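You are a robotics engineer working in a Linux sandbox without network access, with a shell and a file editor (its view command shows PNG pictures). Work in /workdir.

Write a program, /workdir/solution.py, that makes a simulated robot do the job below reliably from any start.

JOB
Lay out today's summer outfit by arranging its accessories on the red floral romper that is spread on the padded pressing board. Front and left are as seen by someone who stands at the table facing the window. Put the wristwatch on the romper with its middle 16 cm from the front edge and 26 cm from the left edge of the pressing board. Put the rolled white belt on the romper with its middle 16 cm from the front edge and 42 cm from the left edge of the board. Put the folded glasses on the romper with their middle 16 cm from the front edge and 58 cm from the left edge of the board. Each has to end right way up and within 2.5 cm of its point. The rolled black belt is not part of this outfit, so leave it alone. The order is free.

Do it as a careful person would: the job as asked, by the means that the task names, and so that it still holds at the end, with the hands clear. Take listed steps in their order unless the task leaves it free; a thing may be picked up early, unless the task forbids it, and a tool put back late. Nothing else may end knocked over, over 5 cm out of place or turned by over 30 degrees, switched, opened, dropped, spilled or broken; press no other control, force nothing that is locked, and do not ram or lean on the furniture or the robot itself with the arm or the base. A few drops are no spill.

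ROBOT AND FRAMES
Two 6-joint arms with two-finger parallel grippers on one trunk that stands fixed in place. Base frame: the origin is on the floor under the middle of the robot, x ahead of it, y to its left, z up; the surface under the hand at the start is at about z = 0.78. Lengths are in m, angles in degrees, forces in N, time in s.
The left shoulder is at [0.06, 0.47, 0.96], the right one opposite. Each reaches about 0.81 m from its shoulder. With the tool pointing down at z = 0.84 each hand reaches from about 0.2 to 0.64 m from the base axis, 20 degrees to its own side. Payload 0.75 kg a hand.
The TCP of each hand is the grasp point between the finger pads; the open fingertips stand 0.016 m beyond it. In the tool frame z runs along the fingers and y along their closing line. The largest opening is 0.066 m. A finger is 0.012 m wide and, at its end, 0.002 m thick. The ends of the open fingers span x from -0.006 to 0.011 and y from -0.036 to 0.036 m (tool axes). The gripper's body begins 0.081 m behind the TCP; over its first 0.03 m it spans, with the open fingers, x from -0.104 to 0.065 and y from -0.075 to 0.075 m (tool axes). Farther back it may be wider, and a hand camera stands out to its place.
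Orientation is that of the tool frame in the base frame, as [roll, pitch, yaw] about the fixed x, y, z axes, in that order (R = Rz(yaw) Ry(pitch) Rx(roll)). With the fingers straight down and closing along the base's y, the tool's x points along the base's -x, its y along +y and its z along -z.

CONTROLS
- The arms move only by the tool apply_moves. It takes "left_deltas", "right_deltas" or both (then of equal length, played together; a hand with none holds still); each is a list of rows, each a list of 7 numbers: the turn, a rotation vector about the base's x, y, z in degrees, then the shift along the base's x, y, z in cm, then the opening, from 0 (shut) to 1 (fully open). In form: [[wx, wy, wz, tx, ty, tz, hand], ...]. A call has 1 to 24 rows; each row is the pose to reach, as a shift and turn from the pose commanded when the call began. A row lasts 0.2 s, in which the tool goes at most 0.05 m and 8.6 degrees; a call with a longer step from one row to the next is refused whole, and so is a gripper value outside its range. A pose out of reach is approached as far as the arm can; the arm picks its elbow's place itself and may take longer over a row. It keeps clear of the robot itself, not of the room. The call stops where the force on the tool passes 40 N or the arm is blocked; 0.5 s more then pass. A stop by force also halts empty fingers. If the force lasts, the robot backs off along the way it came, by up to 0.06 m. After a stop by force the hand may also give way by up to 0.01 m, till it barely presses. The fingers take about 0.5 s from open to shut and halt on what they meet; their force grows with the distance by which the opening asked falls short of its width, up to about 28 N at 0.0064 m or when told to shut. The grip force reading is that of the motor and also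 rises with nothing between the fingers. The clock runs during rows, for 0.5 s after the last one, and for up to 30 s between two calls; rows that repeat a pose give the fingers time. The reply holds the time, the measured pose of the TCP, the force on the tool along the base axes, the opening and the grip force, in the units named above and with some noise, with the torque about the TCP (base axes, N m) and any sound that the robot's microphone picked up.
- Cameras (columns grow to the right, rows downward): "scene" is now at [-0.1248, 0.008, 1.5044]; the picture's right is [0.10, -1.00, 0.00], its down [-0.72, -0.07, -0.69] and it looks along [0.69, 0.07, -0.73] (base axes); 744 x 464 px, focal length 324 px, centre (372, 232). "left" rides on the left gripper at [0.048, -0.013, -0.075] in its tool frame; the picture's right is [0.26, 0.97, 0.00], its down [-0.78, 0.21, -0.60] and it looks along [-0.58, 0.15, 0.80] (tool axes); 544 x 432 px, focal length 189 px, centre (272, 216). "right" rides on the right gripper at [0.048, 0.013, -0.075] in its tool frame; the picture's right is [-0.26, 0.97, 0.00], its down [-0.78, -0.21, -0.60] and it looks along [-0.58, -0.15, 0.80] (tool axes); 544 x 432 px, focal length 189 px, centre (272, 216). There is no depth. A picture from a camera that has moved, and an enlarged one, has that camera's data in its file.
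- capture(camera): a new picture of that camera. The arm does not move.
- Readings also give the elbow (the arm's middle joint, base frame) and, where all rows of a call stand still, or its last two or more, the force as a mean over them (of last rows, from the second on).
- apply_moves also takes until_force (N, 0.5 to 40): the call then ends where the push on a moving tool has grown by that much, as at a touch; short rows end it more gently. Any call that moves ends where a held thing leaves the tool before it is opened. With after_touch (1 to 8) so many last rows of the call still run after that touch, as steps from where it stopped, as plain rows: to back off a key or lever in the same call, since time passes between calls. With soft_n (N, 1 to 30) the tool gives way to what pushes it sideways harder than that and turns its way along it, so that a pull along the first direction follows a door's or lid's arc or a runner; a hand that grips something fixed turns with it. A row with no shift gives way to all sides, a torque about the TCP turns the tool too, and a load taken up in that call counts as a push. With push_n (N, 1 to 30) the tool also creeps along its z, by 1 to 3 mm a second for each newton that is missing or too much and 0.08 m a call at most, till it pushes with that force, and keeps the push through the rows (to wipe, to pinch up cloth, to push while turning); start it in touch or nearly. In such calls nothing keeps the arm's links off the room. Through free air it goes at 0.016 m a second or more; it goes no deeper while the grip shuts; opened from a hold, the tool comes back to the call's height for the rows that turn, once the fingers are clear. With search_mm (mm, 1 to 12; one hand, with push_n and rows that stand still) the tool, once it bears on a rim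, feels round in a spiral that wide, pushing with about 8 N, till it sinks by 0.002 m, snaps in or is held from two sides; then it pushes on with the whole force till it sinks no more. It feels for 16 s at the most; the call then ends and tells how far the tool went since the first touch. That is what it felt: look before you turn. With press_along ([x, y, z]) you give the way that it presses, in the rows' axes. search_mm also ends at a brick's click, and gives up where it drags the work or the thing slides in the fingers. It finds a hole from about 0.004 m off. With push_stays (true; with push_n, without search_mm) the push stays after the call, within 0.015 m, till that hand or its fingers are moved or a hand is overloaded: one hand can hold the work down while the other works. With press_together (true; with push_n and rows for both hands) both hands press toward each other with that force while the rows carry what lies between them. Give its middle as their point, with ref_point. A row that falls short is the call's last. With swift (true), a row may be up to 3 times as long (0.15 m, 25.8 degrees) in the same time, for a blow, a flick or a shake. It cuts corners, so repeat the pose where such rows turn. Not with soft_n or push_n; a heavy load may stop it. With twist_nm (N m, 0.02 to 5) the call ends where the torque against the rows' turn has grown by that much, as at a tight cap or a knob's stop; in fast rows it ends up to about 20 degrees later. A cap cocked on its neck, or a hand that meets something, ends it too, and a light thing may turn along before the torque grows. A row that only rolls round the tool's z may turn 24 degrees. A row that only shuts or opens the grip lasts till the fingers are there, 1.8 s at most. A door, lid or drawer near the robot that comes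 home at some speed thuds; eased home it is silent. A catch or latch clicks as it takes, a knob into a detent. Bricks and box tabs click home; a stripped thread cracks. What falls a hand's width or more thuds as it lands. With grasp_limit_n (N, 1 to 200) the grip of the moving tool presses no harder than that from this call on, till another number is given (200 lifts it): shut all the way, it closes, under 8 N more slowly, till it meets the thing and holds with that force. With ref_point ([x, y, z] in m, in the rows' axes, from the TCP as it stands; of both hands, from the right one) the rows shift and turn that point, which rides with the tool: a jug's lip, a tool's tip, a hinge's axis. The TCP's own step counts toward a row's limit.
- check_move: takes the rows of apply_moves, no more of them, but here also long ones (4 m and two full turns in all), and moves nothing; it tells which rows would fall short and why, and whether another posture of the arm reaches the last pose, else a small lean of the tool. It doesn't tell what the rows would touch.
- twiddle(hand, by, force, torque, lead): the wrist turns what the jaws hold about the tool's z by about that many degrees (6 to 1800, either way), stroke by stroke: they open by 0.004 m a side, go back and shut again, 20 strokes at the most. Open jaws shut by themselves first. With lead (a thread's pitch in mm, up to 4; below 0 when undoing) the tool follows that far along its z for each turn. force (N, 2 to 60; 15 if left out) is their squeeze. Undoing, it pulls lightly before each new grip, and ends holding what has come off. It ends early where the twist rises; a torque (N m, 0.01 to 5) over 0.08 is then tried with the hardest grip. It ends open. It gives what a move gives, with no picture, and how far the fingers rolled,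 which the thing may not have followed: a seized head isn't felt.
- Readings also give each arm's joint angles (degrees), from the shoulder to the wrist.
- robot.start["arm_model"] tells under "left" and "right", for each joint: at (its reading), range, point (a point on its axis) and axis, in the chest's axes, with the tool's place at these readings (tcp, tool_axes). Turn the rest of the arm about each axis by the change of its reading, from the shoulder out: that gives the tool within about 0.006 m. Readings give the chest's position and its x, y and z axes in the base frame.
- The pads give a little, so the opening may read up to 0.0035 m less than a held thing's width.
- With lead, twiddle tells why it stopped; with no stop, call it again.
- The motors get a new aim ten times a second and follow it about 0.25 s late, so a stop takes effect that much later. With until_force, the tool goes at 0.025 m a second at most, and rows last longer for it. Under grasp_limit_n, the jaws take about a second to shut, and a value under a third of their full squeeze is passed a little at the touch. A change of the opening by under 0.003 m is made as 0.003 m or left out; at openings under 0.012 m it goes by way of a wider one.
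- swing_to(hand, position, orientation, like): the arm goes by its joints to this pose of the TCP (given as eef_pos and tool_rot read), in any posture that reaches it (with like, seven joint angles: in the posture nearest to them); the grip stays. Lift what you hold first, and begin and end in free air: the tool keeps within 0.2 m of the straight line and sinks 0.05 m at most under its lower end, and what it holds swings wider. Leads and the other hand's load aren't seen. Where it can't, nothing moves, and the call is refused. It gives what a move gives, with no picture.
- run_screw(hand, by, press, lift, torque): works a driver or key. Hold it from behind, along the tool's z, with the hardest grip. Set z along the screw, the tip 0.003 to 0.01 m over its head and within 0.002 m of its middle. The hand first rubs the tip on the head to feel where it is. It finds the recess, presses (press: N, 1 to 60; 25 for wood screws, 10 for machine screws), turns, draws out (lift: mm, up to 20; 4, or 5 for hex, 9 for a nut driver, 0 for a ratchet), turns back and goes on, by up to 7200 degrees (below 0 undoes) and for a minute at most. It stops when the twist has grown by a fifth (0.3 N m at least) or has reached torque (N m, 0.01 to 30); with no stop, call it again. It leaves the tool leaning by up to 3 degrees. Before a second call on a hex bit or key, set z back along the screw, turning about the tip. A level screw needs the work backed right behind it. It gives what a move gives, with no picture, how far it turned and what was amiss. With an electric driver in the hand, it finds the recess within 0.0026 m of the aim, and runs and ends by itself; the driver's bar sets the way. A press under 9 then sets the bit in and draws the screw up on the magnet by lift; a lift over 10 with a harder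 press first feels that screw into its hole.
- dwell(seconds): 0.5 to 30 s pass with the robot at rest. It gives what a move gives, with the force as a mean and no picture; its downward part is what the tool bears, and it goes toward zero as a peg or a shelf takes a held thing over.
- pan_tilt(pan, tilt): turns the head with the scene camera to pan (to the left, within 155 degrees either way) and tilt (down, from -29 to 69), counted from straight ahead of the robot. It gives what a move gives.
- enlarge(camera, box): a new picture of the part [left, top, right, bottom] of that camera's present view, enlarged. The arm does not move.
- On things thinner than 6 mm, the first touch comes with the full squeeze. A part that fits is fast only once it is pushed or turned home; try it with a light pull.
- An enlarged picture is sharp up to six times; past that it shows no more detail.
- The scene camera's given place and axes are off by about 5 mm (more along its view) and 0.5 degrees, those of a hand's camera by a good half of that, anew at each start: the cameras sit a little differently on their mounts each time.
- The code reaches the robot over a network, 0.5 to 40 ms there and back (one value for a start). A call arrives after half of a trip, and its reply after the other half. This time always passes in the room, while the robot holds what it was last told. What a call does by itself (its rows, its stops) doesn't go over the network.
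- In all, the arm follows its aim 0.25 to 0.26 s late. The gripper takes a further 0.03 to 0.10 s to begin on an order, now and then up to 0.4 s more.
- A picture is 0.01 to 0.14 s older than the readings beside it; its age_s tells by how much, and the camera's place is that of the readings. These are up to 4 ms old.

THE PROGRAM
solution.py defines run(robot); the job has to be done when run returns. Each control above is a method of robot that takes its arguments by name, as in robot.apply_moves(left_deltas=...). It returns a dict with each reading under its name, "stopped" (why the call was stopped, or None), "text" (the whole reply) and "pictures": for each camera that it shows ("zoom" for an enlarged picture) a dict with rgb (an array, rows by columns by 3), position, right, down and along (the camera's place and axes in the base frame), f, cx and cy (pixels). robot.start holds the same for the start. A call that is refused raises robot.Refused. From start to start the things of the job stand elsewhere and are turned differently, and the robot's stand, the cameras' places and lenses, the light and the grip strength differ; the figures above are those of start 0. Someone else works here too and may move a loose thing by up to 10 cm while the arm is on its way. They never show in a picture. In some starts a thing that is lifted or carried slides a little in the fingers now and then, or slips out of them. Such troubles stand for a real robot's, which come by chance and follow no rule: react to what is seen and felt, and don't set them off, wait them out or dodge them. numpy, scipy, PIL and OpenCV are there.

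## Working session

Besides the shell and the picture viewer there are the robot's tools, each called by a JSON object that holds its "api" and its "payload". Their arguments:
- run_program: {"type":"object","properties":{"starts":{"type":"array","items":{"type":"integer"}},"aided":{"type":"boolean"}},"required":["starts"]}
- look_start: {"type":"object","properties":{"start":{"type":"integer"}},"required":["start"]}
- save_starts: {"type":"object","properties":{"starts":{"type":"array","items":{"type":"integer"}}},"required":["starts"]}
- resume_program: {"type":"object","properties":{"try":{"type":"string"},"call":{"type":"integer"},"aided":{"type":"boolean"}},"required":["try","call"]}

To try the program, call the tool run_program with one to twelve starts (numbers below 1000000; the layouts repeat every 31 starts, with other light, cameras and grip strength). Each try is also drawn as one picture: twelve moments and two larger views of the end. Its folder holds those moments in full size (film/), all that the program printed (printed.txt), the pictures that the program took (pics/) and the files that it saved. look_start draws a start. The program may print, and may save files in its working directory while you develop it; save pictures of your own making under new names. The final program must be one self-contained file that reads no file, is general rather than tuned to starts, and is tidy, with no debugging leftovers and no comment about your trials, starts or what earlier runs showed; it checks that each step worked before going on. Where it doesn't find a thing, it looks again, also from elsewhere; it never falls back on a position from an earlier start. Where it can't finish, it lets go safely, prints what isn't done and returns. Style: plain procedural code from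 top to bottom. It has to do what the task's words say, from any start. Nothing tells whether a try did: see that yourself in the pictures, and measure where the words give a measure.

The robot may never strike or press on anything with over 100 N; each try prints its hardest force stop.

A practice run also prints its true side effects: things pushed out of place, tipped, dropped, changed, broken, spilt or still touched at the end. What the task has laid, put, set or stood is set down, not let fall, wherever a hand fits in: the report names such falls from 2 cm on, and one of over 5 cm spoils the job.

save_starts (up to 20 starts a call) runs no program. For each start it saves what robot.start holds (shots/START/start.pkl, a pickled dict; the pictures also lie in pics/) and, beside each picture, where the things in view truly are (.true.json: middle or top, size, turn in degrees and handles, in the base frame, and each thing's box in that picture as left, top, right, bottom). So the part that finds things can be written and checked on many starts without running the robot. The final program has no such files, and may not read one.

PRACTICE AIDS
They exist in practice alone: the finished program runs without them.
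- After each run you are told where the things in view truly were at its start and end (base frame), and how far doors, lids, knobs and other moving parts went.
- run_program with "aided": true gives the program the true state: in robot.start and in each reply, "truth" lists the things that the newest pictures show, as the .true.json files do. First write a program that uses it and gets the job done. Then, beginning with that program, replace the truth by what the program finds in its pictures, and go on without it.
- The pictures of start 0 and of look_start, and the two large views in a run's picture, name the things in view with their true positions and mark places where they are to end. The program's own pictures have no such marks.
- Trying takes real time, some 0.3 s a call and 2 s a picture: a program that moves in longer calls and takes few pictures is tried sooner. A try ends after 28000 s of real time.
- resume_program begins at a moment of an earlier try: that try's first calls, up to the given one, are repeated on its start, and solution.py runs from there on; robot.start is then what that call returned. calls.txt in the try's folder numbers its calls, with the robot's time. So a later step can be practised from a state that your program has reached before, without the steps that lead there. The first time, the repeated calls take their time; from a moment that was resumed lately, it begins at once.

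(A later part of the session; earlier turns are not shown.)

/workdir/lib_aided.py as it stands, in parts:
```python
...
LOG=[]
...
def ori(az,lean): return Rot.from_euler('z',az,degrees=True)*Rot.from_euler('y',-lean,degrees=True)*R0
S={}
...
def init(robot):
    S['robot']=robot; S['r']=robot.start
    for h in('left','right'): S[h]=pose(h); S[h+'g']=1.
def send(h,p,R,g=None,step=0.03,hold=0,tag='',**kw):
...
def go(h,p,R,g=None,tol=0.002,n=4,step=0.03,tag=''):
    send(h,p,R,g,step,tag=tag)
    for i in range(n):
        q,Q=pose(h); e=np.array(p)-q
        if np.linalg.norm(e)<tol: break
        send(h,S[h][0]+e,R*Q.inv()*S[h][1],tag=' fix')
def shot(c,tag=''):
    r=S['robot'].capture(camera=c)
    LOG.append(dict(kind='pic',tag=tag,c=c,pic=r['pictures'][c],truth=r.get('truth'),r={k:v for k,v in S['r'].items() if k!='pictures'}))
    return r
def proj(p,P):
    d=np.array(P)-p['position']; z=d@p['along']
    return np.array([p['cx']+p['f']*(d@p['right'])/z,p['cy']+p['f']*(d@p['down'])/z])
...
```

View /workdir/pics/a.png

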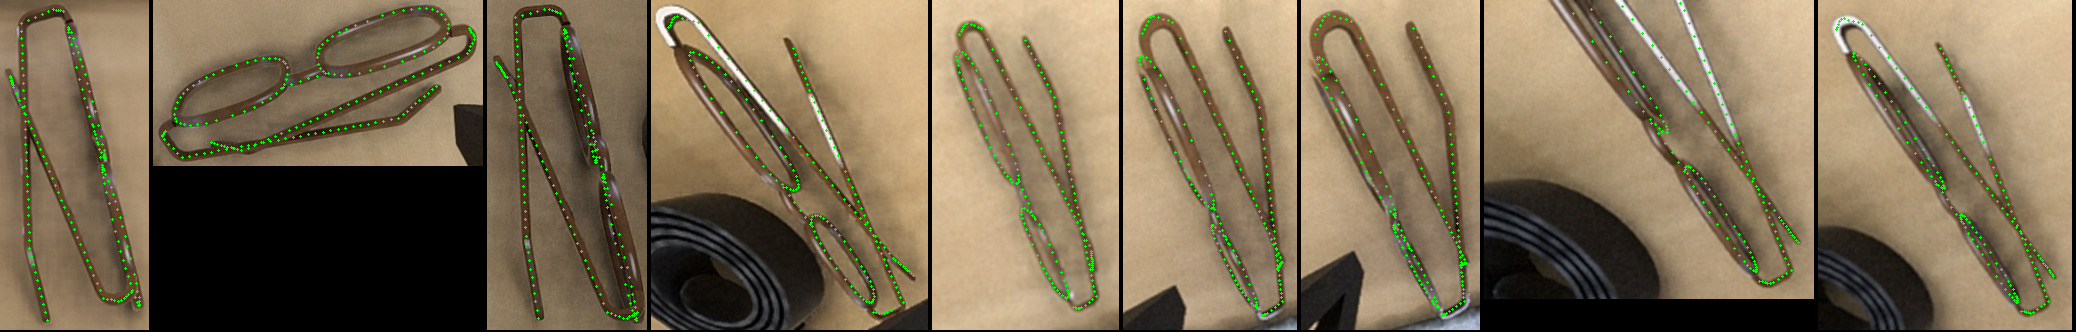

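```bash
cd /workdir; cat lib_aided.py > solution.py; cat >> solution.py <<'E'
def box(p,c,half,hz=0.02):
    P=np.array([[c[0]+a*half[0],c[1]+b*half[1],c[2]+k*hz] for a in(-1,1) for b in(-1,1) for k in(-1,1)])
    uv=np.array([proj(p,q) for q in P]); H,W=p['rgb'].shape[:2]
    return [int(max(0,uv[:,0].min())),int(max(0,uv[:,1].min())),int(min(W,uv[:,0].max())),int(min(H,uv[:,1].max()))]
def en(cam,b,tag):
    r=S['robot'].enlarge(camera=cam,box=b)
    LOG.append(dict(kind='pic',tag=tag,c=cam,pic=r['pictures']['zoom'],truth=r.get('truth'),r={k:v for k,v in S['r'].items() if k!='pictures'}))
    return r
def run(robot):
    init(robot); s=robot.start
    T={t['name']:np.array(t['centre']) for t in s['truth']}
    try:
        send('left',[0.3,0.47,1.02],ori(0,0),1,step=.045); send('right',[0.3,-0.47,1.02],ori(0,0),1,step=.045)
        r=robot.pan_tilt(pan=-4,tilt=52); print(r['pictures'].keys())
        p=shot('scene','wide')['pictures']['scene']
        for y in(0.22,-0.3): en('scene',box(p,[0.45,y,0.79],[0.28,0.3],0),'tile')
        for n in('white belt','rolled belt','folded glasses','wristwatch'):
            en('scene',box(p,T[n],[.09,.09] if n!='wristwatch' else [.13,.13]),n)
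        for h in('left','right'): en(h,[150,110,390,300],'fingers')
        for h,n,R,off,g in(('left','wristwatch',ori(-90,35),[0,0,.014],.85),('right','white belt',ori(20,30),[-.03,.026,.022],.73),('right','folded glasses',Rot.from_euler('x',-20,degrees=True)*ori(0,18),[0,0,.008],.85)):
            for up in(0.06,0.03):
                a=T[n]+off-R.apply([0,0,up])+[0,0,.008]
                if up>.05: send(h,a+[0,0,.04],R,g,step=.045)
                go(h,a,R,g,n=0)
                r=shot(h,n+' wide')
                for t in r['truth']: T[t['name']]=np.array(t['centre'])
                en(h,[140,40,400,250],n)
            send(h,a+[0,0,.07],R,g)
    finally:
        pickle.dump(LOG,open('log.pkl','wb'))
E
```

```text
(no output)
```

{"api": "run_program", "payload": {"starts": [0,1,3,4,7,8,10,11,14,18], "aided": true}}

```text
start 0: the program ran to its end; ended at 22 s after 36 calls; force stops 0; side effects: none; picture: runs/006_start0/film.png
truly, at the start (base frame, m): white belt middle [0.361, -0.18, 0.799], turned 0.0 degrees; red floral romper middle [0.765, -0.074, 0.793], its own corners [[0.477, -0.44, 0.793], [1.052, -0.439, 0.793], [1.005, 0.283, 0.793], [0.526, 0.283, 0.793]], 100% lying open; folded glasses middle [0.313, -0.315, 0.801], turned 0.0 degrees; wristwatch middle [0.355, 0.116, 0.785], turned 90.0 degrees; rolled belt middle [0.35, -0.4, 0.799], turned 0.0 degrees
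truly, at the end (base frame, m): white belt middle [0.361, -0.18, 0.799], turned 0.0 degrees; red floral romper middle [0.765, -0.074, 0.793], its own corners [[0.477, -0.44, 0.793], [1.052, -0.439, 0.793], [1.005, 0.283, 0.793], [0.526, 0.283, 0.793]], 100% lying open; folded glasses middle [0.313, -0.315, 0.801], turned 0.0 degrees; wristwatch middle [0.355, 0.116, 0.785], turned 90.0 degrees; rolled belt middle [0.35, -0.4, 0.799], turned 0.0 degrees
truly, parts that move: left hasp turns from 0 (shut) to 100 (open) degrees: 100 at the start, 100 to 100 on the way, 100 at the end; left table drawer slides from 0 (shut) to 340 (open) mm: 0 at the start, 0 to 0 on the way, 0 at the end
         t=2.4 l aim [0.3  0.47 1.02] err [ 2.  -3.4  6. ] [-0.7  0.4 -0.1] F [11.9, -0.5, 3.1] o 0.0661 0.2 []
         t=4.1 r aim [ 0.3  -0.47  1.02] err [2.5 2.3 2.9] [0.4 0.3 0.1] F [12.3, 0.6, 3.7] o 0.0661 0.0 []
dict_keys([])
         t=9.0 l aim [0.355  0.1504 0.8961] err [-3.   4.8  4.5] [ 0.1  1.5 -0.4] F [-9.6, 7.6, 3.1] o 0.056 0.0 []
         t=9.9 l aim [0.355  0.1504 0.8561] err [1.  0.4 9.7] [-0.4  0.9 -0.7] F [2.2, -0.5, 6.6] o 0.056 0.1 []
         t=10.8 l aim [0.355  0.1332 0.8316] err [-1.3  5.   6.6] [-0.   1.6 -0.6] F [-9.2, 8.1, 4.1] o 0.056 0.1 []
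         t=12.0 l aim [0.355  0.1332 0.9016] err [ -3.2   4.3 -12.6] [ 1.   2.9 -0.5] F [0.4, 0.6, -9.4] o 0.056 0.0 []
         t=14.1 r aim [ 0.3028 -0.1643  0.921 ] err [-0.8 -5.7 -0.1] [-0.   0.5 -0.3] F [-6.5, -11.3, -0.1] o 0.0479 0.1 []
         t=15.1 r aim [ 0.3028 -0.1643  0.881 ] err [ 1.5 -0.7  7.7] [ 0.8 -0.5  0.1] F [2.0, 3.7, 5.7] o 0.0479 0.1 []
         t=16.1 r aim [ 0.3169 -0.1591  0.855 ] err [-2.8 -5.1  2.7] [-0.  -0.1  0.2] F [-6.6, -8.3, 2.8] o 0.0479 0.1 []
         t=17.3 r aim [ 0.3169 -0.1591  0.925 ] err [ -2.8  -5.  -10.8] [-1.   0.6  0.4] F [-0.2, -1.8, -10.6] o 0.0479 0.0 []
         t=19.0 r aim [ 0.2945 -0.2955  0.9106] err [ 0.5  2.7 -0. ] [-0.2  0.2  0.7] F [7.9, 10.3, -2.8] o 0.056 0.1 []
         t=19.9 r aim [ 0.2945 -0.2955  0.8706] err [0.  1.4 7.8] [ 0.7 -0.5  0.3] F [1.5, 3.7, 7.6] o 0.056 0.1 []
         t=20.8 r aim [ 0.3037 -0.3052  0.8438] err [0.2 2.2 8.2] [ 0.7 -0.6  0.5] F [2.2, 4.0, 6.5] o 0.056 0.1 []
         t=22.0 r aim [ 0.3037 -0.3052  0.9138] err [-3.4 -2.4 -4.8] [-0.8  0.6  0.4] F [0.2, -2.6, -9.5] o 0.056 0.0 []

start 1: the program ran to its end; ended at 21 s after 36 calls; force stops 0; side effects: none; picture: runs/006_start1/film.png
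truly, at the start (base frame, m): white belt middle [0.32, -0.152, 0.799], turned 0.0 degrees; red floral romper middle [0.765, -0.074, 0.793], its own corners [[0.477, -0.44, 0.793], [1.052, -0.439, 0.793], [1.005, 0.283, 0.793], [0.526, 0.283, 0.793]], 100% lying open; folded glasses middle [0.362, -0.311, 0.801], turned 0.0 degrees; wristwatch middle [0.306, 0.135, 0.785], turned 90.0 degrees; rolled belt middle [0.35, -0.4, 0.799], turned 0.0 degrees
truly, at the end (base frame, m): white belt middle [0.351, -0.06, 0.799], turned -7.0 degrees; red floral romper middle [0.765, -0.074, 0.793], its own corners [[0.477, -0.44, 0.793], [1.052, -0.439, 0.793], [1.005, 0.283, 0.793], [0.526, 0.283, 0.793]], 100% lying open; folded glasses middle [0.362, -0.311, 0.801], turned 0.0 degrees; wristwatch middle [0.306, 0.135, 0.785], turned 90.0 degrees; rolled belt middle [0.35, -0.4, 0.799], turned 0.0 degrees
truly, parts that move: left hasp turns from 0 (shut) to 100 (open) degrees: 100 at the start, 100 to 100 on the way, 100 at the end; left table drawer slides from 0 (shut) to 340 (open) mm: 0 at the start, 0 to 0 on the way, 0 at the end
         t=2.5 l aim [0.3  0.47 1.02] err [-0.7 -0.2  4.9] [-0.7  1.  -0.1] F [11.8, -0.3, 4.9] o 0.066 0.0 []
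         t=4.1 r aim [ 0.3  -0.47  1.02] err [1.9 1.7 1.4] [0.2 0.6 0.2] F [13.3, 0.1, 6.1] o 0.066 0.1 []
dict_keys([])
         t=8.6 l aim [0.306  0.1694 0.8961] err [-4.3  6.   6.2] [ 0.1  1.5 -0.6] F [-8.5, 7.5, 2.3] o 0.056 0.0 []
         t=9.6 l aim [0.306  0.1694 0.8561] err [-0.3  2.2 10. ] [-0.4  0.9 -0.9] F [2.4, 0.2, 6.8] o 0.056 0.0 []
         t=10.3 l aim [0.306  0.1522 0.8316] err [-3.8  6.5  7. ] [-0.   1.5 -0.8] F [-6.3, 7.4, 4.7] o 0.056 0.2 []
         t=11.4 l aim [0.306  0.1522 0.9016] err [-4.1  6.  -7.9] [ 1.   2.6 -0.5] F [0.3, -0.3, -8.7] o 0.056 0.0 []
         t=13.5 r aim [ 0.2618 -0.1363  0.921 ] err [-1.9 -8.6 -0.4] [-0.1  0.2  0. ] F [-4.9, -12.1, -0.5] o 0.048 0.0 []
         t=14.4 r aim [ 0.2618 -0.1363  0.881 ] err [ 0.5 -0.3  6.7] [ 0.8 -0.4  0.2] F [1.3, 2.7, 6.4] o 0.048 0.1 []
         t=15.4 r aim [ 0.2859 -0.1001  0.855 ] err [-4.3 -6.9  0. ] [-0.2 -0.1  0.5] F [-5.3, -11.8, 2.7] o 0.048 0.0 []
         t=16.5 r aim [ 0.2859 -0.1001  0.925 ] err [ -3.6  -5.  -15.8] [-1.6  0.5  0.6] F [-1.1, -2.2, -9.8] o 0.048 0.0 []
         t=18.0 r aim [ 0.3435 -0.2915  0.9106] err [-0.5  2.5 -2.3] [0.  0.2 0.6] F [7.4, 9.5, -2.7] o 0.056 0.0 []
         t=18.9 r aim [ 0.3435 -0.2915  0.8706] err [-0.2 -0.1  6.8] [ 0.4 -0.5  0.5] F [3.4, 3.0, 6.2] o 0.056 0.1 []
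         t=19.7 r aim [ 0.3527 -0.3012  0.8438] err [-0.6  1.4  6.4] [ 0.4 -0.6  0.6] F [2.8, 3.3, 5.7] o 0.056 0.0 []
         t=20.8 r aim [ 0.3527 -0.3012  0.9138] err [-5.1 -3.3 -8.6] [-1.1  1.1  0.5] F [-1.4, -1.5, -10.7] o 0.056 0.0 []

start 3: the program ran to its end; ended at 22 s after 36 calls; force stops 0; side effects: none; picture: runs/006_start3/film.png
truly, at the start (base frame, m): white belt middle [0.329, -0.135, 0.799], turned 0.0 degrees; red floral romper middle [0.765, -0.074, 0.793], its own corners [[0.477, -0.44, 0.793], [1.052, -0.439, 0.793], [1.005, 0.283, 0.793], [0.526, 0.283, 0.793]], 100% lying open; folded glasses middle [0.352, -0.318, 0.801], turned 0.0 degrees; wristwatch middle [0.327, 0.14, 0.785], turned 90.0 degrees; rolled belt middle [0.35, -0.4, 0.799], turned 0.0 degrees; iron heat dial middle [0.745, -0.585, 0.865], turned to 0.0 degrees (shut 0.0, open 270.0); iron middle [0.73, -0.585, 0.862], turned 0.0 degrees
truly, at the end (base frame, m): white belt middle [0.329, -0.135, 0.799], turned 0.0 degrees; red floral romper middle [0.765, -0.074, 0.793], its own corners [[0.477, -0.44, 0.793], [1.052, -0.439, 0.793], [1.005, 0.283, 0.793], [0.526, 0.283, 0.793]], 100% lying open; folded glasses middle [0.352, -0.318, 0.801], turned 0.0 degrees; wristwatch middle [0.327, 0.14, 0.785], turned 90.0 degrees; rolled belt middle [0.35, -0.4, 0.799], turned 0.0 degrees
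truly, parts that move: iron heat dial turns from 0 (shut) to 270 (open) degrees: 0 at the start, 0 to 0 on the way, 0 at the end; left hasp turns from 0 (shut) to 100 (open) degrees: 100 at the start, 100 to 100 on the way, 100 at the end; left table drawer slides from 0 (shut) to 340 (open) mm: 0 at the start, 0 to 0 on the way, 0 at the end
         t=2.4 l aim [0.3  0.47 1.02] err [ 0.7 -3.1  4.5] [-0.7  0.1 -0.2] F [12.4, 0.0, 3.9] o 0.0659 0.1 []
         t=3.9 r aim [ 0.3  -0.47  1.02] err [3.6 2.4 2.3] [0.4 0.2 0.1] F [10.0, 1.0, 5.8] o 0.0659 0.0 []
dict_keys([])
         t=8.8 l aim [0.327  0.1744 0.8961] err [-4.   5.9  4.7] [ 0.2  1.6 -0.4] F [-10.9, 7.9, 0.8] o 0.056 0.2 []
         t=9.8 l aim [0.327  0.1744 0.8561] err [-0.4  1.4 11. ] [-0.5  0.9 -0.7] F [4.4, -0.5, 5.9] o 0.056 0.1 []
         t=10.6 l aim [0.327  0.1572 0.8316] err [-5.8  5.7  4.7] [ 0.1  1.7 -0.7] F [-8.6, 8.3, 4.0] o 0.056 0.0 []
         t=11.9 l aim [0.327  0.1572 0.9016] err [-5.7  5.2 -8.6] [ 0.9  2.8 -0.4] F [-2.0, 0.8, -9.8] o 0.056 0.0 []
         t=14.2 r aim [ 0.2708 -0.1193  0.921 ] err [-2.1 -6.7  1.3] [-0.2 -0.3 -0.5] F [-3.8, -10.6, 1.0] o 0.048 0.0 []
         t=15.2 r aim [ 0.2708 -0.1193  0.881 ] err [-0.1 -0.4  7.2] [ 0.5 -0.8 -0.2] F [-0.3, 2.0, 6.5] o 0.048 0.1 []
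         t=16.2 r aim [ 0.2849 -0.1141  0.855 ] err [-2.6 -3.6  4.5] [ 0.  -0.6 -0. ] F [-3.8, -6.5, 4.3] o 0.048 0.0 []
         t=17.4 r aim [ 0.2849 -0.1141  0.925 ] err [ -3.   -4.3 -11.2] [-1.3  0.   0.3] F [0.2, 0.8, -9.0] o 0.048 0.1 []
         t=19.0 r aim [ 0.3335 -0.2985  0.9106] err [-1.5  2.   1.1] [-0.3  0.1  0.6] F [8.2, 8.6, -4.5] o 0.056 0.2 []
         t=19.9 r aim [ 0.3335 -0.2985  0.8706] err [ 0.  -0.8  9.3] [ 0.2 -0.7  0.4] F [0.0, 2.7, 5.7] o 0.056 0.1 []
         t=20.7 r aim [ 0.3427 -0.3082  0.8438] err [-0.3 -0.4  8.7] [ 0.2 -0.7  0.4] F [0.5, 3.1, 6.1] o 0.056 0.0 []
         t=22.0 r aim [ 0.3427 -0.3082  0.9138] err [-2.8 -4.6 -7.5] [-1.1  0.6  0.4] F [1.4, -0.5, -8.6] o 0.056 0.0 []

start 4: the program ran to its end; ended at 21 s after 36 calls; force stops 0; side effects: none; picture: runs/006_start4/film.png
truly, at the start (base frame, m): white belt middle [0.3, -0.131, 0.799], turned 0.0 degrees; red floral romper middle [0.765, -0.074, 0.793], its own corners [[0.477, -0.44, 0.793], [1.052, -0.439, 0.793], [1.005, 0.283, 0.793], [0.526, 0.283, 0.793]], 100% lying open; folded glasses middle [0.374, -0.288, 0.801], turned 0.0 degrees; wristwatch middle [0.324, 0.127, 0.785], turned 90.0 degrees; rolled belt middle [0.35, -0.4, 0.799], turned 0.0 degrees
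truly, at the end (base frame, m): white belt middle [0.3, -0.131, 0.799], turned 0.0 degrees; red floral romper middle [0.765, -0.074, 0.793], its own corners [[0.477, -0.44, 0.793], [1.052, -0.439, 0.793], [1.005, 0.283, 0.793], [0.526, 0.283, 0.793]], 100% lying open; folded glasses middle [0.374, -0.288, 0.801], turned 0.0 degrees; wristwatch middle [0.324, 0.127, 0.785], turned 90.0 degrees; rolled belt middle [0.35, -0.4, 0.799], turned 0.0 degrees
truly, parts that move: left hasp turns from 0 (shut) to 100 (open) degrees: 100 at the start, 100 to 100 on the way, 100 at the end; left table drawer slides from 0 (shut) to 340 (open) mm: 0 at the start, 0 to 0 on the way, 0 at the end
         t=2.4 l aim [0.3  0.47 1.02] err [-0.4 -1.4  5.2] [-0.8  0.5 -0.2] F [12.3, -0.1, 6.4] o 0.0659 0.0 []
         t=4.1 r aim [ 0.3  -0.47  1.02] err [1.9 1.4 3.2] [0.3 0.9 0.2] F [12.7, 0.2, 6.3] o 0.0659 0.0 []
dict_keys([])
         t=8.6 l aim [0.324  0.1614 0.8961] err [-6.6  5.6  3.7] [ 0.1  1.6 -0.4] F [-9.6, 8.3, 1.3] o 0.056 0.1 []
         t=9.5 l aim [0.324  0.1614 0.8561] err [-1.2  0.5 10.2] [-0.5  0.9 -0.6] F [3.4, -1.8, 6.2] o 0.056 0.0 []
         t=10.3 l aim [0.324  0.1442 0.8316] err [-6.1  6.4  5.5] [-0.   1.6 -0.6] F [-8.9, 8.4, 3.0] o 0.056 0.0 []
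         t=11.5 l aim [0.324  0.1442 0.9016] err [-5.1  4.9 -9.4] [ 1.   2.7 -0.3] F [-1.8, 1.7, -10.6] o 0.056 0.1 []
         t=13.8 r aim [ 0.2418 -0.1153  0.921 ] err [-0.3 -6.7  0.8] [-0.2  0.3 -0.3] F [-3.5, -11.0, 1.1] o 0.048 0.0 []
         t=14.7 r aim [ 0.2418 -0.1153  0.881 ] err [-0.  -1.9  6.1] [ 0.6 -0.4 -0.2] F [0.9, 2.8, 7.1] o 0.048 0.0 []
         t=15.7 r aim [ 0.2559 -0.1101  0.855 ] err [-3.8 -4.9  2.3] [-0.1 -0.2  0.1] F [-2.6, -8.2, 3.8] o 0.048 0.1 []
         t=16.8 r aim [ 0.2559 -0.1101  0.925 ] err [ -3.6  -4.9 -12.4] [-1.6  0.3  0.4] F [-0.2, -1.7, -10.6] o 0.048 0.1 []
         t=18.3 r aim [ 0.3555 -0.2685  0.9106] err [-5.  -1.7 -0.5] [ 0.5 -0.1  0.8] F [-8.7, -9.8, -1.5] o 0.056 0.0 []
         t=19.3 r aim [ 0.3555 -0.2685  0.8706] err [-1.8 -0.7  4.1] [ 0.5 -0.6  0.4] F [1.1, 3.3, 6.1] o 0.056 0.0 []
         t=20.0 r aim [ 0.3647 -0.2782  0.8438] err [-2.  -0.1  5.3] [ 0.5 -0.6  0.5] F [1.2, 2.6, 6.4] o 0.056 0.1 []
         t=21.2 r aim [ 0.3647 -0.2782  0.9138] err [ -5.   -5.  -10.2] [-1.2  0.9  0.5] F [-0.8, -1.2, -8.9] o 0.056 0.1 []

start 7: the program ran to its end; ended at 21 s after 36 calls; force stops 0; side effects: none; picture: runs/006_start7/film.png
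truly, at the start (base frame, m): white belt middle [0.355, -0.14, 0.799], turned 0.0 degrees; red floral romper middle [0.765, -0.124, 0.793], its own corners [[0.477, -0.49, 0.793], [1.052, -0.489, 0.793], [1.005, 0.233, 0.793], [0.526, 0.233, 0.793]], 100% lying open; folded glasses middle [0.297, -0.321, 0.801], turned 0.0 degrees; wristwatch middle [0.375, 0.199, 0.785], turned 90.0 degrees; rolled belt middle [0.35, -0.45, 0.799], turned 0.0 degrees
truly, at the end (base frame, m): white belt middle [0.355, -0.14, 0.799], turned 0.0 degrees; red floral romper middle [0.765, -0.124, 0.793], its own corners [[0.477, -0.49, 0.793], [1.052, -0.489, 0.793], [1.005, 0.233, 0.793], [0.526, 0.233, 0.793]], 100% lying open; folded glasses middle [0.297, -0.321, 0.801], turned 0.0 degrees; wristwatch middle [0.375, 0.199, 0.785], turned 90.0 degrees; rolled belt middle [0.35, -0.45, 0.799], turned 0.0 degrees
truly, parts that move: left hasp turns from 0 (shut) to 100 (open) degrees: 100 at the start, 100 to 100 on the way, 100 at the end; left table drawer slides from 0 (shut) to 340 (open) mm: 0 at the start, 0 to 0 on the way, 0 at the end
         t=2.4 l aim [0.3  0.47 1.02] err [ 4.1 -2.1  3.5] [-1.   0.2 -0.1] F [12.2, -0.3, 3.3] o 0.0659 0.1 []
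         t=3.9 r aim [ 0.3  -0.47  1.02] err [1.4 2.5 1.7] [ 0.3  0.6 -0. ] F [13.2, 0.2, 5.6] o 0.0659 0.1 []
dict_keys([])
         t=8.5 l aim [0.375  0.2334 0.8961] err [-2.3  2.7  6. ] [-0.1  1.6 -0.2] F [-12.7, 5.0, -0.2] o 0.0561 0.0 []
         t=9.4 l aim [0.375  0.2334 0.8561] err [ 0.6  0.1 10.6] [-0.7  0.9 -0.8] F [3.8, -0.5, 6.1] o 0.0561 0.1 []
         t=10.2 l aim [0.375  0.2162 0.8316] err [-3.2  2.5  8.8] [-0.4  1.6 -0.7] F [-5.3, 3.8, 4.7] o 0.0561 0.0 []
         t=11.4 l aim [0.375  0.2162 0.9016] err [-5.9  2.9 -6.8] [ 0.4  3.  -0.6] F [-2.4, -1.1, -9.4] o 0.0561 0.1 []
         t=13.5 r aim [ 0.2968 -0.1243  0.921 ] err [-3.2 -8.4  0.6] [ 0.   0.2 -0.3] F [-5.5, -11.8, -0.6] o 0.0481 0.0 []
         t=14.4 r aim [ 0.2968 -0.1243  0.881 ] err [-0.7 -1.1  6. ] [ 0.8 -0.5 -0. ] F [0.5, 2.9, 6.3] o 0.0481 0.2 []
         t=15.4 r aim [ 0.3109 -0.1191  0.855 ] err [-3.7 -6.   1.9] [-0.1 -0.   0.1] F [-6.2, -11.6, 3.2] o 0.0481 0.0 []
         t=16.6 r aim [ 0.3109 -0.1191  0.925 ] err [ -1.5  -4.7 -14.1] [-1.4  0.6  0.3] F [-1.3, -2.4, -9.5] o 0.0481 0.0 []
         t=18.1 r aim [ 0.2785 -0.3015  0.9106] err [-0.5  2.9 -0.7] [-0.3 -0.2  1.1] F [7.8, 12.9, -3.9] o 0.0561 0.1 []
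         t=19.0 r aim [ 0.2785 -0.3015  0.8706] err [0.7 1.1 7.4] [ 0.7 -0.5  0.5] F [0.8, 2.7, 6.5] o 0.0561 0.1 []
         t=19.8 r aim [ 0.2877 -0.3112  0.8438] err [0.4 0.8 8.5] [ 0.7 -0.5  0.5] F [1.2, 3.6, 6.5] o 0.0561 0.1 []
         t=20.9 r aim [ 0.2877 -0.3112  0.9138] err [-2.8 -4.8 -5.8] [-1.   0.6  0.5] F [-0.3, -2.5, -10.8] o 0.0561 0.1 []

start 8: the program ran to its end; ended at 21 s after 36 calls; force stops 0; side effects: none; picture: runs/006_start8/film.png
truly, at the start (base frame, m): white belt middle [0.353, -0.171, 0.799], turned 0.0 degrees; red floral romper middle [0.765, -0.074, 0.793], its own corners [[0.477, -0.44, 0.793], [1.052, -0.439, 0.793], [1.005, 0.283, 0.793], [0.526, 0.283, 0.793]], 100% lying open; folded glasses middle [0.314, -0.283, 0.801], turned 0.0 degrees; wristwatch middle [0.339, 0.205, 0.785], turned 90.0 degrees; rolled belt middle [0.35, -0.4, 0.799], turned 0.0 degrees
truly, at the end (base frame, m): white belt middle [0.353, -0.171, 0.799], turned 0.0 degrees; red floral romper middle [0.765, -0.074, 0.793], its own corners [[0.477, -0.44, 0.793], [1.052, -0.439, 0.793], [1.005, 0.283, 0.793], [0.526, 0.283, 0.793]], 100% lying open; folded glasses middle [0.314, -0.283, 0.801], turned 0.0 degrees; wristwatch middle [0.339, 0.205, 0.785], turned 90.0 degrees; rolled belt middle [0.35, -0.4, 0.799], turned 0.0 degrees
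truly, parts that move: left hasp turns from 0 (shut) to 100 (open) degrees: 100 at the start, 100 to 100 on the way, 100 at the end; left table drawer slides from 0 (shut) to 340 (open) mm: 0 at the start, 0 to 0 on the way, 0 at the end
         t=2.3 l aim [0.3  0.47 1.02] err [ 4.  -4.   6.5] [-0.7  0.2 -0.4] F [11.1, -0.5, 3.5] o 0.0659 0.0 []
         t=4.1 r aim [ 0.3  -0.47  1.02] err [-0.8  1.5  3.2] [0.3 0.9 0.1] F [10.9, 0.7, 4.4] o 0.0659 0.1 []
dict_keys([])
         t=8.8 l aim [0.339  0.2394 0.8961] err [-3.8  2.3  5.8] [-0.2  1.6 -0.4] F [-8.5, 5.5, 1.6] o 0.0562 0.1 []
         t=9.7 l aim [0.339  0.2394 0.8561] err [-0.2 -0.6 12.1] [-0.6  0.7 -0.6] F [2.7, -0.6, 5.6] o 0.0562 0.1 []
         t=10.7 l aim [0.339  0.2222 0.8316] err [-3.5  2.4  8.1] [-0.3  1.4 -0.8] F [-5.9, 3.6, 5.4] o 0.0562 0.1 []
         t=11.8 l aim [0.339  0.2222 0.9016] err [-3.2  2.2 -4.4] [ 0.4  2.7 -0.6] F [-1.1, -2.1, -7.9] o 0.0562 0.0 []
         t=14.0 r aim [ 0.2948 -0.1553  0.921 ] err [-3.8 -6.8  1.3] [ 0.   0.2 -0.1] F [-4.5, -9.8, 1.3] o 0.0479 0.0 []
         t=14.9 r aim [ 0.2948 -0.1553  0.881 ] err [-2.2 -1.3  6.7] [ 0.6 -0.4  0.3] F [-0.2, 2.1, 7.2] o 0.0479 0.0 []
         t=15.9 r aim [ 0.3089 -0.1501  0.855 ] err [-4.2 -5.9  3.8] [-0.  -0.1  0.4] F [-5.9, -8.1, 4.5] o 0.0479 0.0 []
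         t=17.0 r aim [ 0.3089 -0.1501  0.925 ] err [ -3.1  -4.7 -10.1] [-1.2  0.6  0.6] F [0.2, 0.6, -9.2] o 0.0479 0.0 []
         t=18.5 r aim [ 0.2955 -0.2635  0.9106] err [-0.8  3.   3.8] [ 0.6 -0.5  1.2] F [2.7, 5.7, 1.1] o 0.0562 0.0 []
         t=19.5 r aim [ 0.2955 -0.2635  0.8706] err [-2.4  0.9  7.3] [ 0.6 -0.5  0.6] F [0.3, 1.9, 5.6] o 0.0562 0.0 []
         t=20.2 r aim [ 0.3047 -0.2732  0.8438] err [-2.   0.2  7.2] [ 0.6 -0.5  0.5] F [0.0, 2.6, 6.2] o 0.0562 0.1 []
         t=21.4 r aim [ 0.3047 -0.2732  0.9138] err [-3.9 -4.1 -6.2] [-0.9  0.6  0.5] F [0.7, -1.0, -9.6] o 0.0562 0.0 []

start 10: the program ran to its end; ended at 22 s after 36 calls; force stops 0; side effects: none; picture: runs/006_start10/film.png
truly, at the start (base frame, m): white belt middle [0.385, -0.044, 0.799], turned 0.0 degrees; red floral romper middle [0.765, -0.074, 0.793], its own corners [[0.477, -0.44, 0.793], [1.052, -0.439, 0.793], [1.005, 0.283, 0.793], [0.526, 0.283, 0.793]], 100% lying open; folded glasses middle [0.347, -0.32, 0.801], turned 0.0 degrees; wristwatch middle [0.394, 0.247, 0.785], turned 90.0 degrees; rolled belt middle [0.35, -0.4, 0.799], turned 0.0 degrees
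truly, at the end (base frame, m): white belt middle [0.385, -0.044, 0.799], turned 0.0 degrees; red floral romper middle [0.765, -0.074, 0.793], its own corners [[0.477, -0.44, 0.793], [1.052, -0.439, 0.793], [1.005, 0.283, 0.793], [0.526, 0.283, 0.793]], 100% lying open; folded glasses middle [0.347, -0.32, 0.801], turned 0.0 degrees; wristwatch middle [0.394, 0.247, 0.785], turned 90.0 degrees; rolled belt middle [0.35, -0.4, 0.799], turned 0.0 degrees
truly, parts that move: left table drawer slides from 0 (shut) to 340 (open) mm: 0 at the start, 0 to 0 on the way, 0 at the end; left hasp turns from 0 (shut) to 100 (open) degrees: 100 at the start, 100 to 100 on the way, 100 at the end
         t=2.4 l aim [0.3  0.47 1.02] err [ 0.8 -2.   5.1] [-0.9  0.7 -0.1] F [12.8, 1.0, 5.2] o 0.066 0.0 []
         t=4.5 r aim [ 0.3  -0.47  1.02] err [0.5 0.6 3.2] [0.8 0.6 0.3] F [11.0, -0.5, 6.9] o 0.066 0.1 []
dict_keys([])
         t=9.0 l aim [0.394  0.2814 0.8961] err [-3.9  4.1  6.4] [-0.2  1.4 -0.1] F [-12.3, 2.9, 0.6] o 0.0561 0.1 []
         t=9.9 l aim [0.394  0.2814 0.8561] err [-0.3  1.8 11. ] [-0.6  1.  -0.8] F [2.6, 0.3, 6.0] o 0.0561 0.0 []
         t=10.7 l aim [0.394  0.2642 0.8316] err [-0.7  1.7 10.4] [-0.6  1.1 -0.8] F [1.7, -0.1, 6.3] o 0.0561 0.1 []
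         t=11.8 l aim [0.394  0.2642 0.9016] err [-6.8  2.4 -7.4] [-0.   3.4 -0.7] F [-1.2, -1.2, -9.8] o 0.0561 0.1 []
         t=14.5 r aim [ 0.3268 -0.0283  0.921 ] err [-2.5 -8.5  0. ] [-0.3  0.4  0.3] F [-6.2, -13.1, 0.1] o 0.0479 0.1 []
         t=15.4 r aim [ 0.3268 -0.0283  0.881 ] err [ 0.3 -1.3  6.2] [ 0.6 -0.1  0.3] F [1.1, 4.3, 5.4] o 0.0479 0.1 []
         t=16.4 r aim [ 0.3409 -0.0231  0.855 ] err [-4.3 -5.9  0.7] [-0.3  0.2  0.6] F [-6.6, -12.5, 2.8] o 0.0479 0.0 []
         t=17.5 r aim [ 0.3409 -0.0231  0.925 ] err [ -3.6  -6.1 -20.4] [-1.7  0.8  0.7] F [-1.4, -2.7, -8.0] o 0.0479 0.2 []
         t=19.4 r aim [ 0.3285 -0.3005  0.9106] err [-1.5  1.6 -1.7] [0.5 0.2 0.6] F [7.9, 10.5, -3.4] o 0.0561 0.1 []
         t=20.3 r aim [ 0.3285 -0.3005  0.8706] err [-1.8 -0.7  8.2] [ 1.  -0.4  0.4] F [1.0, 3.8, 6.2] o 0.0561 0.0 []
         t=21.1 r aim [ 0.3377 -0.3102  0.8438] err [-2.2 -0.1  7.9] [ 1.  -0.4  0.4] F [1.5, 3.2, 5.3] o 0.0561 0.0 []
         t=22.2 r aim [ 0.3377 -0.3102  0.9138] err [-4.1 -3.5 -5.1] [-0.5  0.9  0.6] F [-1.0, -1.1, -9.6] o 0.0561 0.0 []

start 11: the program ran to its end; ended at 22 s after 36 calls; force stops 0; side effects: none; picture: runs/006_start11/film.png
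truly, at the start (base frame, m): white belt middle [0.325, -0.079, 0.799], turned 0.0 degrees; red floral romper middle [0.765, -0.074, 0.793], its own corners [[0.477, -0.44, 0.793], [1.052, -0.439, 0.793], [1.005, 0.283, 0.793], [0.526, 0.283, 0.793]], 100% lying open; folded glasses middle [0.375, -0.262, 0.801], turned 0.0 degrees; wristwatch middle [0.428, 0.256, 0.785], turned 90.0 degrees; rolled belt middle [0.35, -0.4, 0.799], turned 0.0 degrees
truly, at the end (base frame, m): white belt middle [0.325, -0.079, 0.799], turned 0.0 degrees; red floral romper middle [0.765, -0.074, 0.793], its own corners [[0.477, -0.44, 0.793], [1.052, -0.439, 0.793], [1.005, 0.283, 0.793], [0.526, 0.283, 0.793]], 100% lying open; folded glasses middle [0.375, -0.262, 0.801], turned 0.0 degrees; wristwatch middle [0.428, 0.256, 0.785], turned 90.0 degrees; rolled belt middle [0.35, -0.4, 0.799], turned 0.0 degrees
truly, parts that move: left hasp turns from 0 (shut) to 100 (open) degrees: 100 at the start, 100 to 100 on the way, 100 at the end; left table drawer slides from 0 (shut) to 340 (open) mm: 0 at the start, 0 to 0 on the way, 0 at the end
         t=2.4 l aim [0.3  0.47 1.02] err [ 3.6 -2.1  6.1] [-0.8  0.4 -0.1] F [12.7, 0.1, 3.6] o 0.0659 0.2 []
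         t=4.3 r aim [ 0.3  -0.47  1.02] err [1.1 1.  1.7] [0.7 0.8 0.2] F [13.3, 0.7, 6.5] o 0.0659 0.2 []
dict_keys([])
         t=9.2 l aim [0.428  0.2904 0.8961] err [-4.   3.6  4.6] [-0.   1.6 -0.2] F [-13.8, 2.7, -1.2] o 0.0559 0.2 []
         t=10.1 l aim [0.428  0.2904 0.8561] err [ 0.1  1.8 11.2] [-0.4  1.  -0.7] F [4.4, 0.2, 5.9] o 0.0559 0.0 []
         t=10.9 l aim [0.428  0.2732 0.8316] err [ 0.4  3.2 10.7] [-0.4  1.1 -0.7] F [3.6, 0.6, 5.9] o 0.0559 0.1 []
         t=12.2 l aim [0.428  0.2732 0.9016] err [-5.5  2.7 -8.6] [ 0.   3.3 -0.3] F [-2.7, 0.8, -9.4] o 0.0559 0.0 []
         t=14.7 r aim [ 0.2668 -0.0633  0.921 ] err [-1.6 -9.7  0.7] [-0.3  0.3  0.2] F [-3.4, -13.8, 0.2] o 0.0481 0.1 []
         t=15.7 r aim [ 0.2668 -0.0633  0.881 ] err [ 0.3 -2.7  6.9] [ 0.5 -0.1  0.2] F [1.4, 3.0, 5.7] o 0.0481 0.1 []
         t=16.7 r aim [ 0.2809 -0.0581  0.855 ] err [-4.  -6.8  2.1] [-0.3  0.1  0.6] F [-5.0, -12.9, 3.0] o 0.0481 0.0 []
         t=17.9 r aim [ 0.2809 -0.0581  0.925 ] err [ -3.2  -5.9 -16. ] [-1.8  0.6  0.8] F [-1.2, -0.6, -8.7] o 0.0481 0.1 []
         t=19.4 r aim [ 0.3565 -0.2425  0.9106] err [-3.3  1.  -5.6] [-0.   0.6  1. ] F [9.5, 10.0, -3.8] o 0.0559 0.0 []
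         t=20.4 r aim [ 0.3565 -0.2425  0.8706] err [-1.9 -0.4  7.3] [ 0.8 -0.2  0.6] F [1.4, 2.2, 6.4] o 0.0559 0.1 []
         t=21.2 r aim [ 0.3657 -0.2522  0.8438] err [-1.4  0.4  6.9] [ 0.9 -0.3  0.6] F [0.7, 3.8, 5.8] o 0.0559 0.0 []
         t=22.4 r aim [ 0.3657 -0.2522  0.9138] err [ -4.7  -4.5 -10.1] [-0.9  1.2  0.7] F [-0.8, -1.2, -10.6] o 0.0559 0.1 []

start 14: the program ran to its end; ended at 21 s after 36 calls; force stops 0; side effects: none; picture: runs/006_start14/film.png
truly, at the start (base frame, m): white belt middle [0.354, -0.19, 0.799], turned 0.0 degrees; red floral romper middle [0.765, -0.074, 0.793], its own corners [[0.477, -0.44, 0.793], [1.052, -0.439, 0.793], [1.005, 0.283, 0.793], [0.526, 0.283, 0.793]], 100% lying open; folded glasses middle [0.341, -0.271, 0.801], turned 0.0 degrees; wristwatch middle [0.281, 0.13, 0.785], turned 90.0 degrees; rolled belt middle [0.35, -0.4, 0.799], turned 0.0 degrees
truly, at the end (base frame, m): white belt middle [0.354, -0.19, 0.799], turned 0.0 degrees; red floral romper middle [0.765, -0.074, 0.793], its own corners [[0.477, -0.44, 0.793], [1.052, -0.439, 0.793], [1.005, 0.283, 0.793], [0.526, 0.283, 0.793]], 100% lying open; folded glasses middle [0.341, -0.271, 0.801], turned 0.0 degrees; wristwatch middle [0.281, 0.13, 0.785], turned 90.0 degrees; rolled belt middle [0.35, -0.4, 0.799], turned 0.0 degrees
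truly, parts that move: left hasp turns from 0 (shut) to 100 (open) degrees: 100 at the start, 100 to 100 on the way, 100 at the end; left table drawer slides from 0 (shut) to 340 (open) mm: 0 at the start, 0 to 0 on the way, 0 at the end
         t=2.4 l aim [0.3  0.47 1.02] err [ 1.5 -1.5  4.3] [-0.8  0.4  0. ] F [13.3, 0.6, 6.4] o 0.0659 0.1 []
         t=4.1 r aim [ 0.3  -0.47  1.02] err [3.3 2.1 2.4] [0.5 0.  0.2] F [12.3, -0.1, 2.3] o 0.0659 0.1 []
dict_keys([])
         t=8.8 l aim [0.281  0.1644 0.8961] err [-3.5  7.7  6.5] [-0.1  1.3 -0.6] F [-9.1, 8.7, 1.9] o 0.056 0.0 []
         t=9.7 l aim [0.281  0.1644 0.8561] err [ 1.   2.3 10.8] [-0.6  0.9 -0.9] F [2.6, -1.3, 6.0] o 0.056 0.0 []
         t=10.5 l aim [0.281  0.1472 0.8316] err [-3.9  7.3  6.1] [-0.1  1.6 -0.7] F [-7.3, 9.4, 4.7] o 0.056 0.0 []
         t=11.7 l aim [0.281  0.1472 0.9016] err [-4.   6.  -7.2] [ 1.   2.6 -0.4] F [-0.3, 0.7, -10.5] o 0.056 0.1 []
         t=13.6 r aim [ 0.2958 -0.1743  0.921 ] err [-2.6 -7.2  0.8] [ 0.2  0.3 -0.3] F [-6.2, -9.8, 0.9] o 0.048 0.0 []
         t=14.5 r aim [ 0.2958 -0.1743  0.881 ] err [-0.2 -0.9  6.5] [ 0.8 -0.7  0.3] F [-0.1, 2.3, 6.6] o 0.048 0.1 []
         t=15.5 r aim [ 0.3099 -0.1691  0.855 ] err [-4.  -5.8  3.9] [-0.1 -0.2  0.3] F [-7.0, -9.2, 4.2] o 0.048 0.0 []
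         t=16.7 r aim [ 0.3099 -0.1691  0.925 ] err [-2.4 -3.1 -9.8] [-1.2  0.6  0.2] F [1.5, -0.7, -9.3] o 0.048 0.1 []
         t=18.2 r aim [ 0.3225 -0.2515  0.9106] err [-1.9 -0.6  4.1] [ 0.4 -0.6  1. ] F [-8.0, -10.6, -0.2] o 0.056 0.0 []
         t=19.2 r aim [ 0.3225 -0.2515  0.8706] err [0.5 1.2 8.6] [ 0.6 -0.7  0.5] F [-0.2, 3.3, 5.8] o 0.056 0.0 []
         t=20.0 r aim [ 0.3317 -0.2612  0.8438] err [-0.4  2.8  9.7] [ 0.6 -0.7  0.4] F [0.9, 3.5, 6.3] o 0.056 0.1 []
         t=21.2 r aim [ 0.3317 -0.2612  0.9138] err [-2.7 -3.8 -7.1] [-1.   0.5  0.6] F [-1.6, -0.6, -8.7] o 0.056 0.0 []

start 18: the program ran to its end; ended at 22 s after 36 calls; force stops 0; side effects: none; picture: runs/006_start18/film.png
truly, at the start (base frame, m): white belt middle [0.377, -0.088, 0.799], turned 0.0 degrees; red floral romper middle [0.765, -0.074, 0.793], its own corners [[0.477, -0.44, 0.793], [1.052, -0.439, 0.793], [1.005, 0.283, 0.793], [0.526, 0.283, 0.793]], 100% lying open; folded glasses middle [0.254, -0.2, 0.801], turned 0.0 degrees; wristwatch middle [0.346, 0.162, 0.785], turned 90.0 degrees; rolled belt middle [0.35, -0.4, 0.799], turned 0.0 degrees
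truly, at the end (base frame, m): white belt middle [0.377, -0.088, 0.799], turned 0.0 degrees; red floral romper middle [0.765, -0.074, 0.793], its own corners [[0.477, -0.44, 0.793], [1.052, -0.439, 0.793], [1.005, 0.283, 0.793], [0.526, 0.283, 0.793]], 100% lying open; folded glasses middle [0.254, -0.2, 0.801], turned 0.0 degrees; wristwatch middle [0.346, 0.162, 0.785], turned 90.0 degrees; rolled belt middle [0.35, -0.4, 0.799], turned 0.0 degrees
truly, parts that move: left hasp turns from 0 (shut) to 100 (open) degrees: 100 at the start, 100 to 100 on the way, 100 at the end; left table drawer slides from 0 (shut) to 340 (open) mm: 0 at the start, 0 to 0 on the way, 0 at the end; middle table drawer slides from 0 (shut) to 340 (open) mm: 0 at the start, 0 to 0 on the way, 0 at the end
         t=2.1 l aim [0.3  0.47 1.02] err [ 0.9 -3.4  1.5] [-0.7  0.6  0. ] F [12.9, -0.2, 5.9] o 0.0661 0.0 []
         t=3.9 r aim [ 0.3  -0.47  1.02] err [ 2.2  3.6 -0.5] [0.4 0.8 0.1] F [11.8, -0.1, 4.5] o 0.0661 0.2 []
dict_keys([])
         t=8.5 l aim [0.346  0.1964 0.8961] err [-5.4  4.8  5.5] [ 0.1  1.5 -0.4] F [-10.5, 7.0, 0.9] o 0.056 0.1 []
         t=9.4 l aim [0.346  0.1964 0.8561] err [-1.2  0.1 10.5] [-0.6  0.7 -0.9] F [3.8, -2.5, 5.3] o 0.056 0.0 []
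         t=10.4 l aim [0.346  0.1792 0.8316] err [-4.9  3.6  6.3] [-0.1  1.6 -0.6] F [-9.9, 7.7, 5.4] o 0.056 0.1 []
         t=11.6 l aim [0.346  0.1792 0.9016] err [ -5.4   3.2 -10. ] [ 0.7  2.7 -0.5] F [-2.6, 0.2, -10.2] o 0.056 0.0 []
         t=14.1 r aim [ 0.3188 -0.0723  0.921 ] err [-2.4 -8.5 -0.7] [-0.1  0.4 -0.1] F [-6.7, -12.9, 0.9] o 0.0479 0.1 []
         t=15.0 r aim [ 0.3188 -0.0723  0.881 ] err [ 0.1 -1.1  5.2] [ 0.6 -0.2  0. ] F [1.9, 3.2, 6.1] o 0.0479 0.0 []
         t=15.9 r aim [ 0.3329 -0.0671  0.855 ] err [-2.8 -5.9  0.4] [-0.2  0.2  0.3] F [-6.3, -11.9, 3.4] o 0.0479 0.0 []
         t=17.1 r aim [ 0.3329 -0.0671  0.925 ] err [ -1.3  -4.8 -16.2] [-1.6  0.9  0.4] F [-0.9, -0.8, -9.4] o 0.0479 0.0 []
         t=18.6 r aim [ 0.2355 -0.1805  0.9106] err [ 1.7  1.6 -5.4] [-0.7  0.1  0.6] F [5.2, 14.0, -4.1] o 0.056 0.0 []
         t=19.6 r aim [ 0.2355 -0.1805  0.8706] err [-1.6 -1.4  6.4] [ 0.4 -0.2  0.3] F [2.4, 2.6, 6.1] o 0.056 0.1 []
         t=20.5 r aim [ 0.2447 -0.1902  0.8438] err [-0.   0.9  6.3] [ 0.5 -0.3  0.6] F [0.0, 3.3, 5.6] o 0.056 0.1 []
         t=21.7 r aim [ 0.2447 -0.1902  0.9138] err [-2.2 -8.3 -7.9] [-1.4  0.2  0.4] F [1.3, -1.7, -9.1] o 0.056 0.0 []
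```

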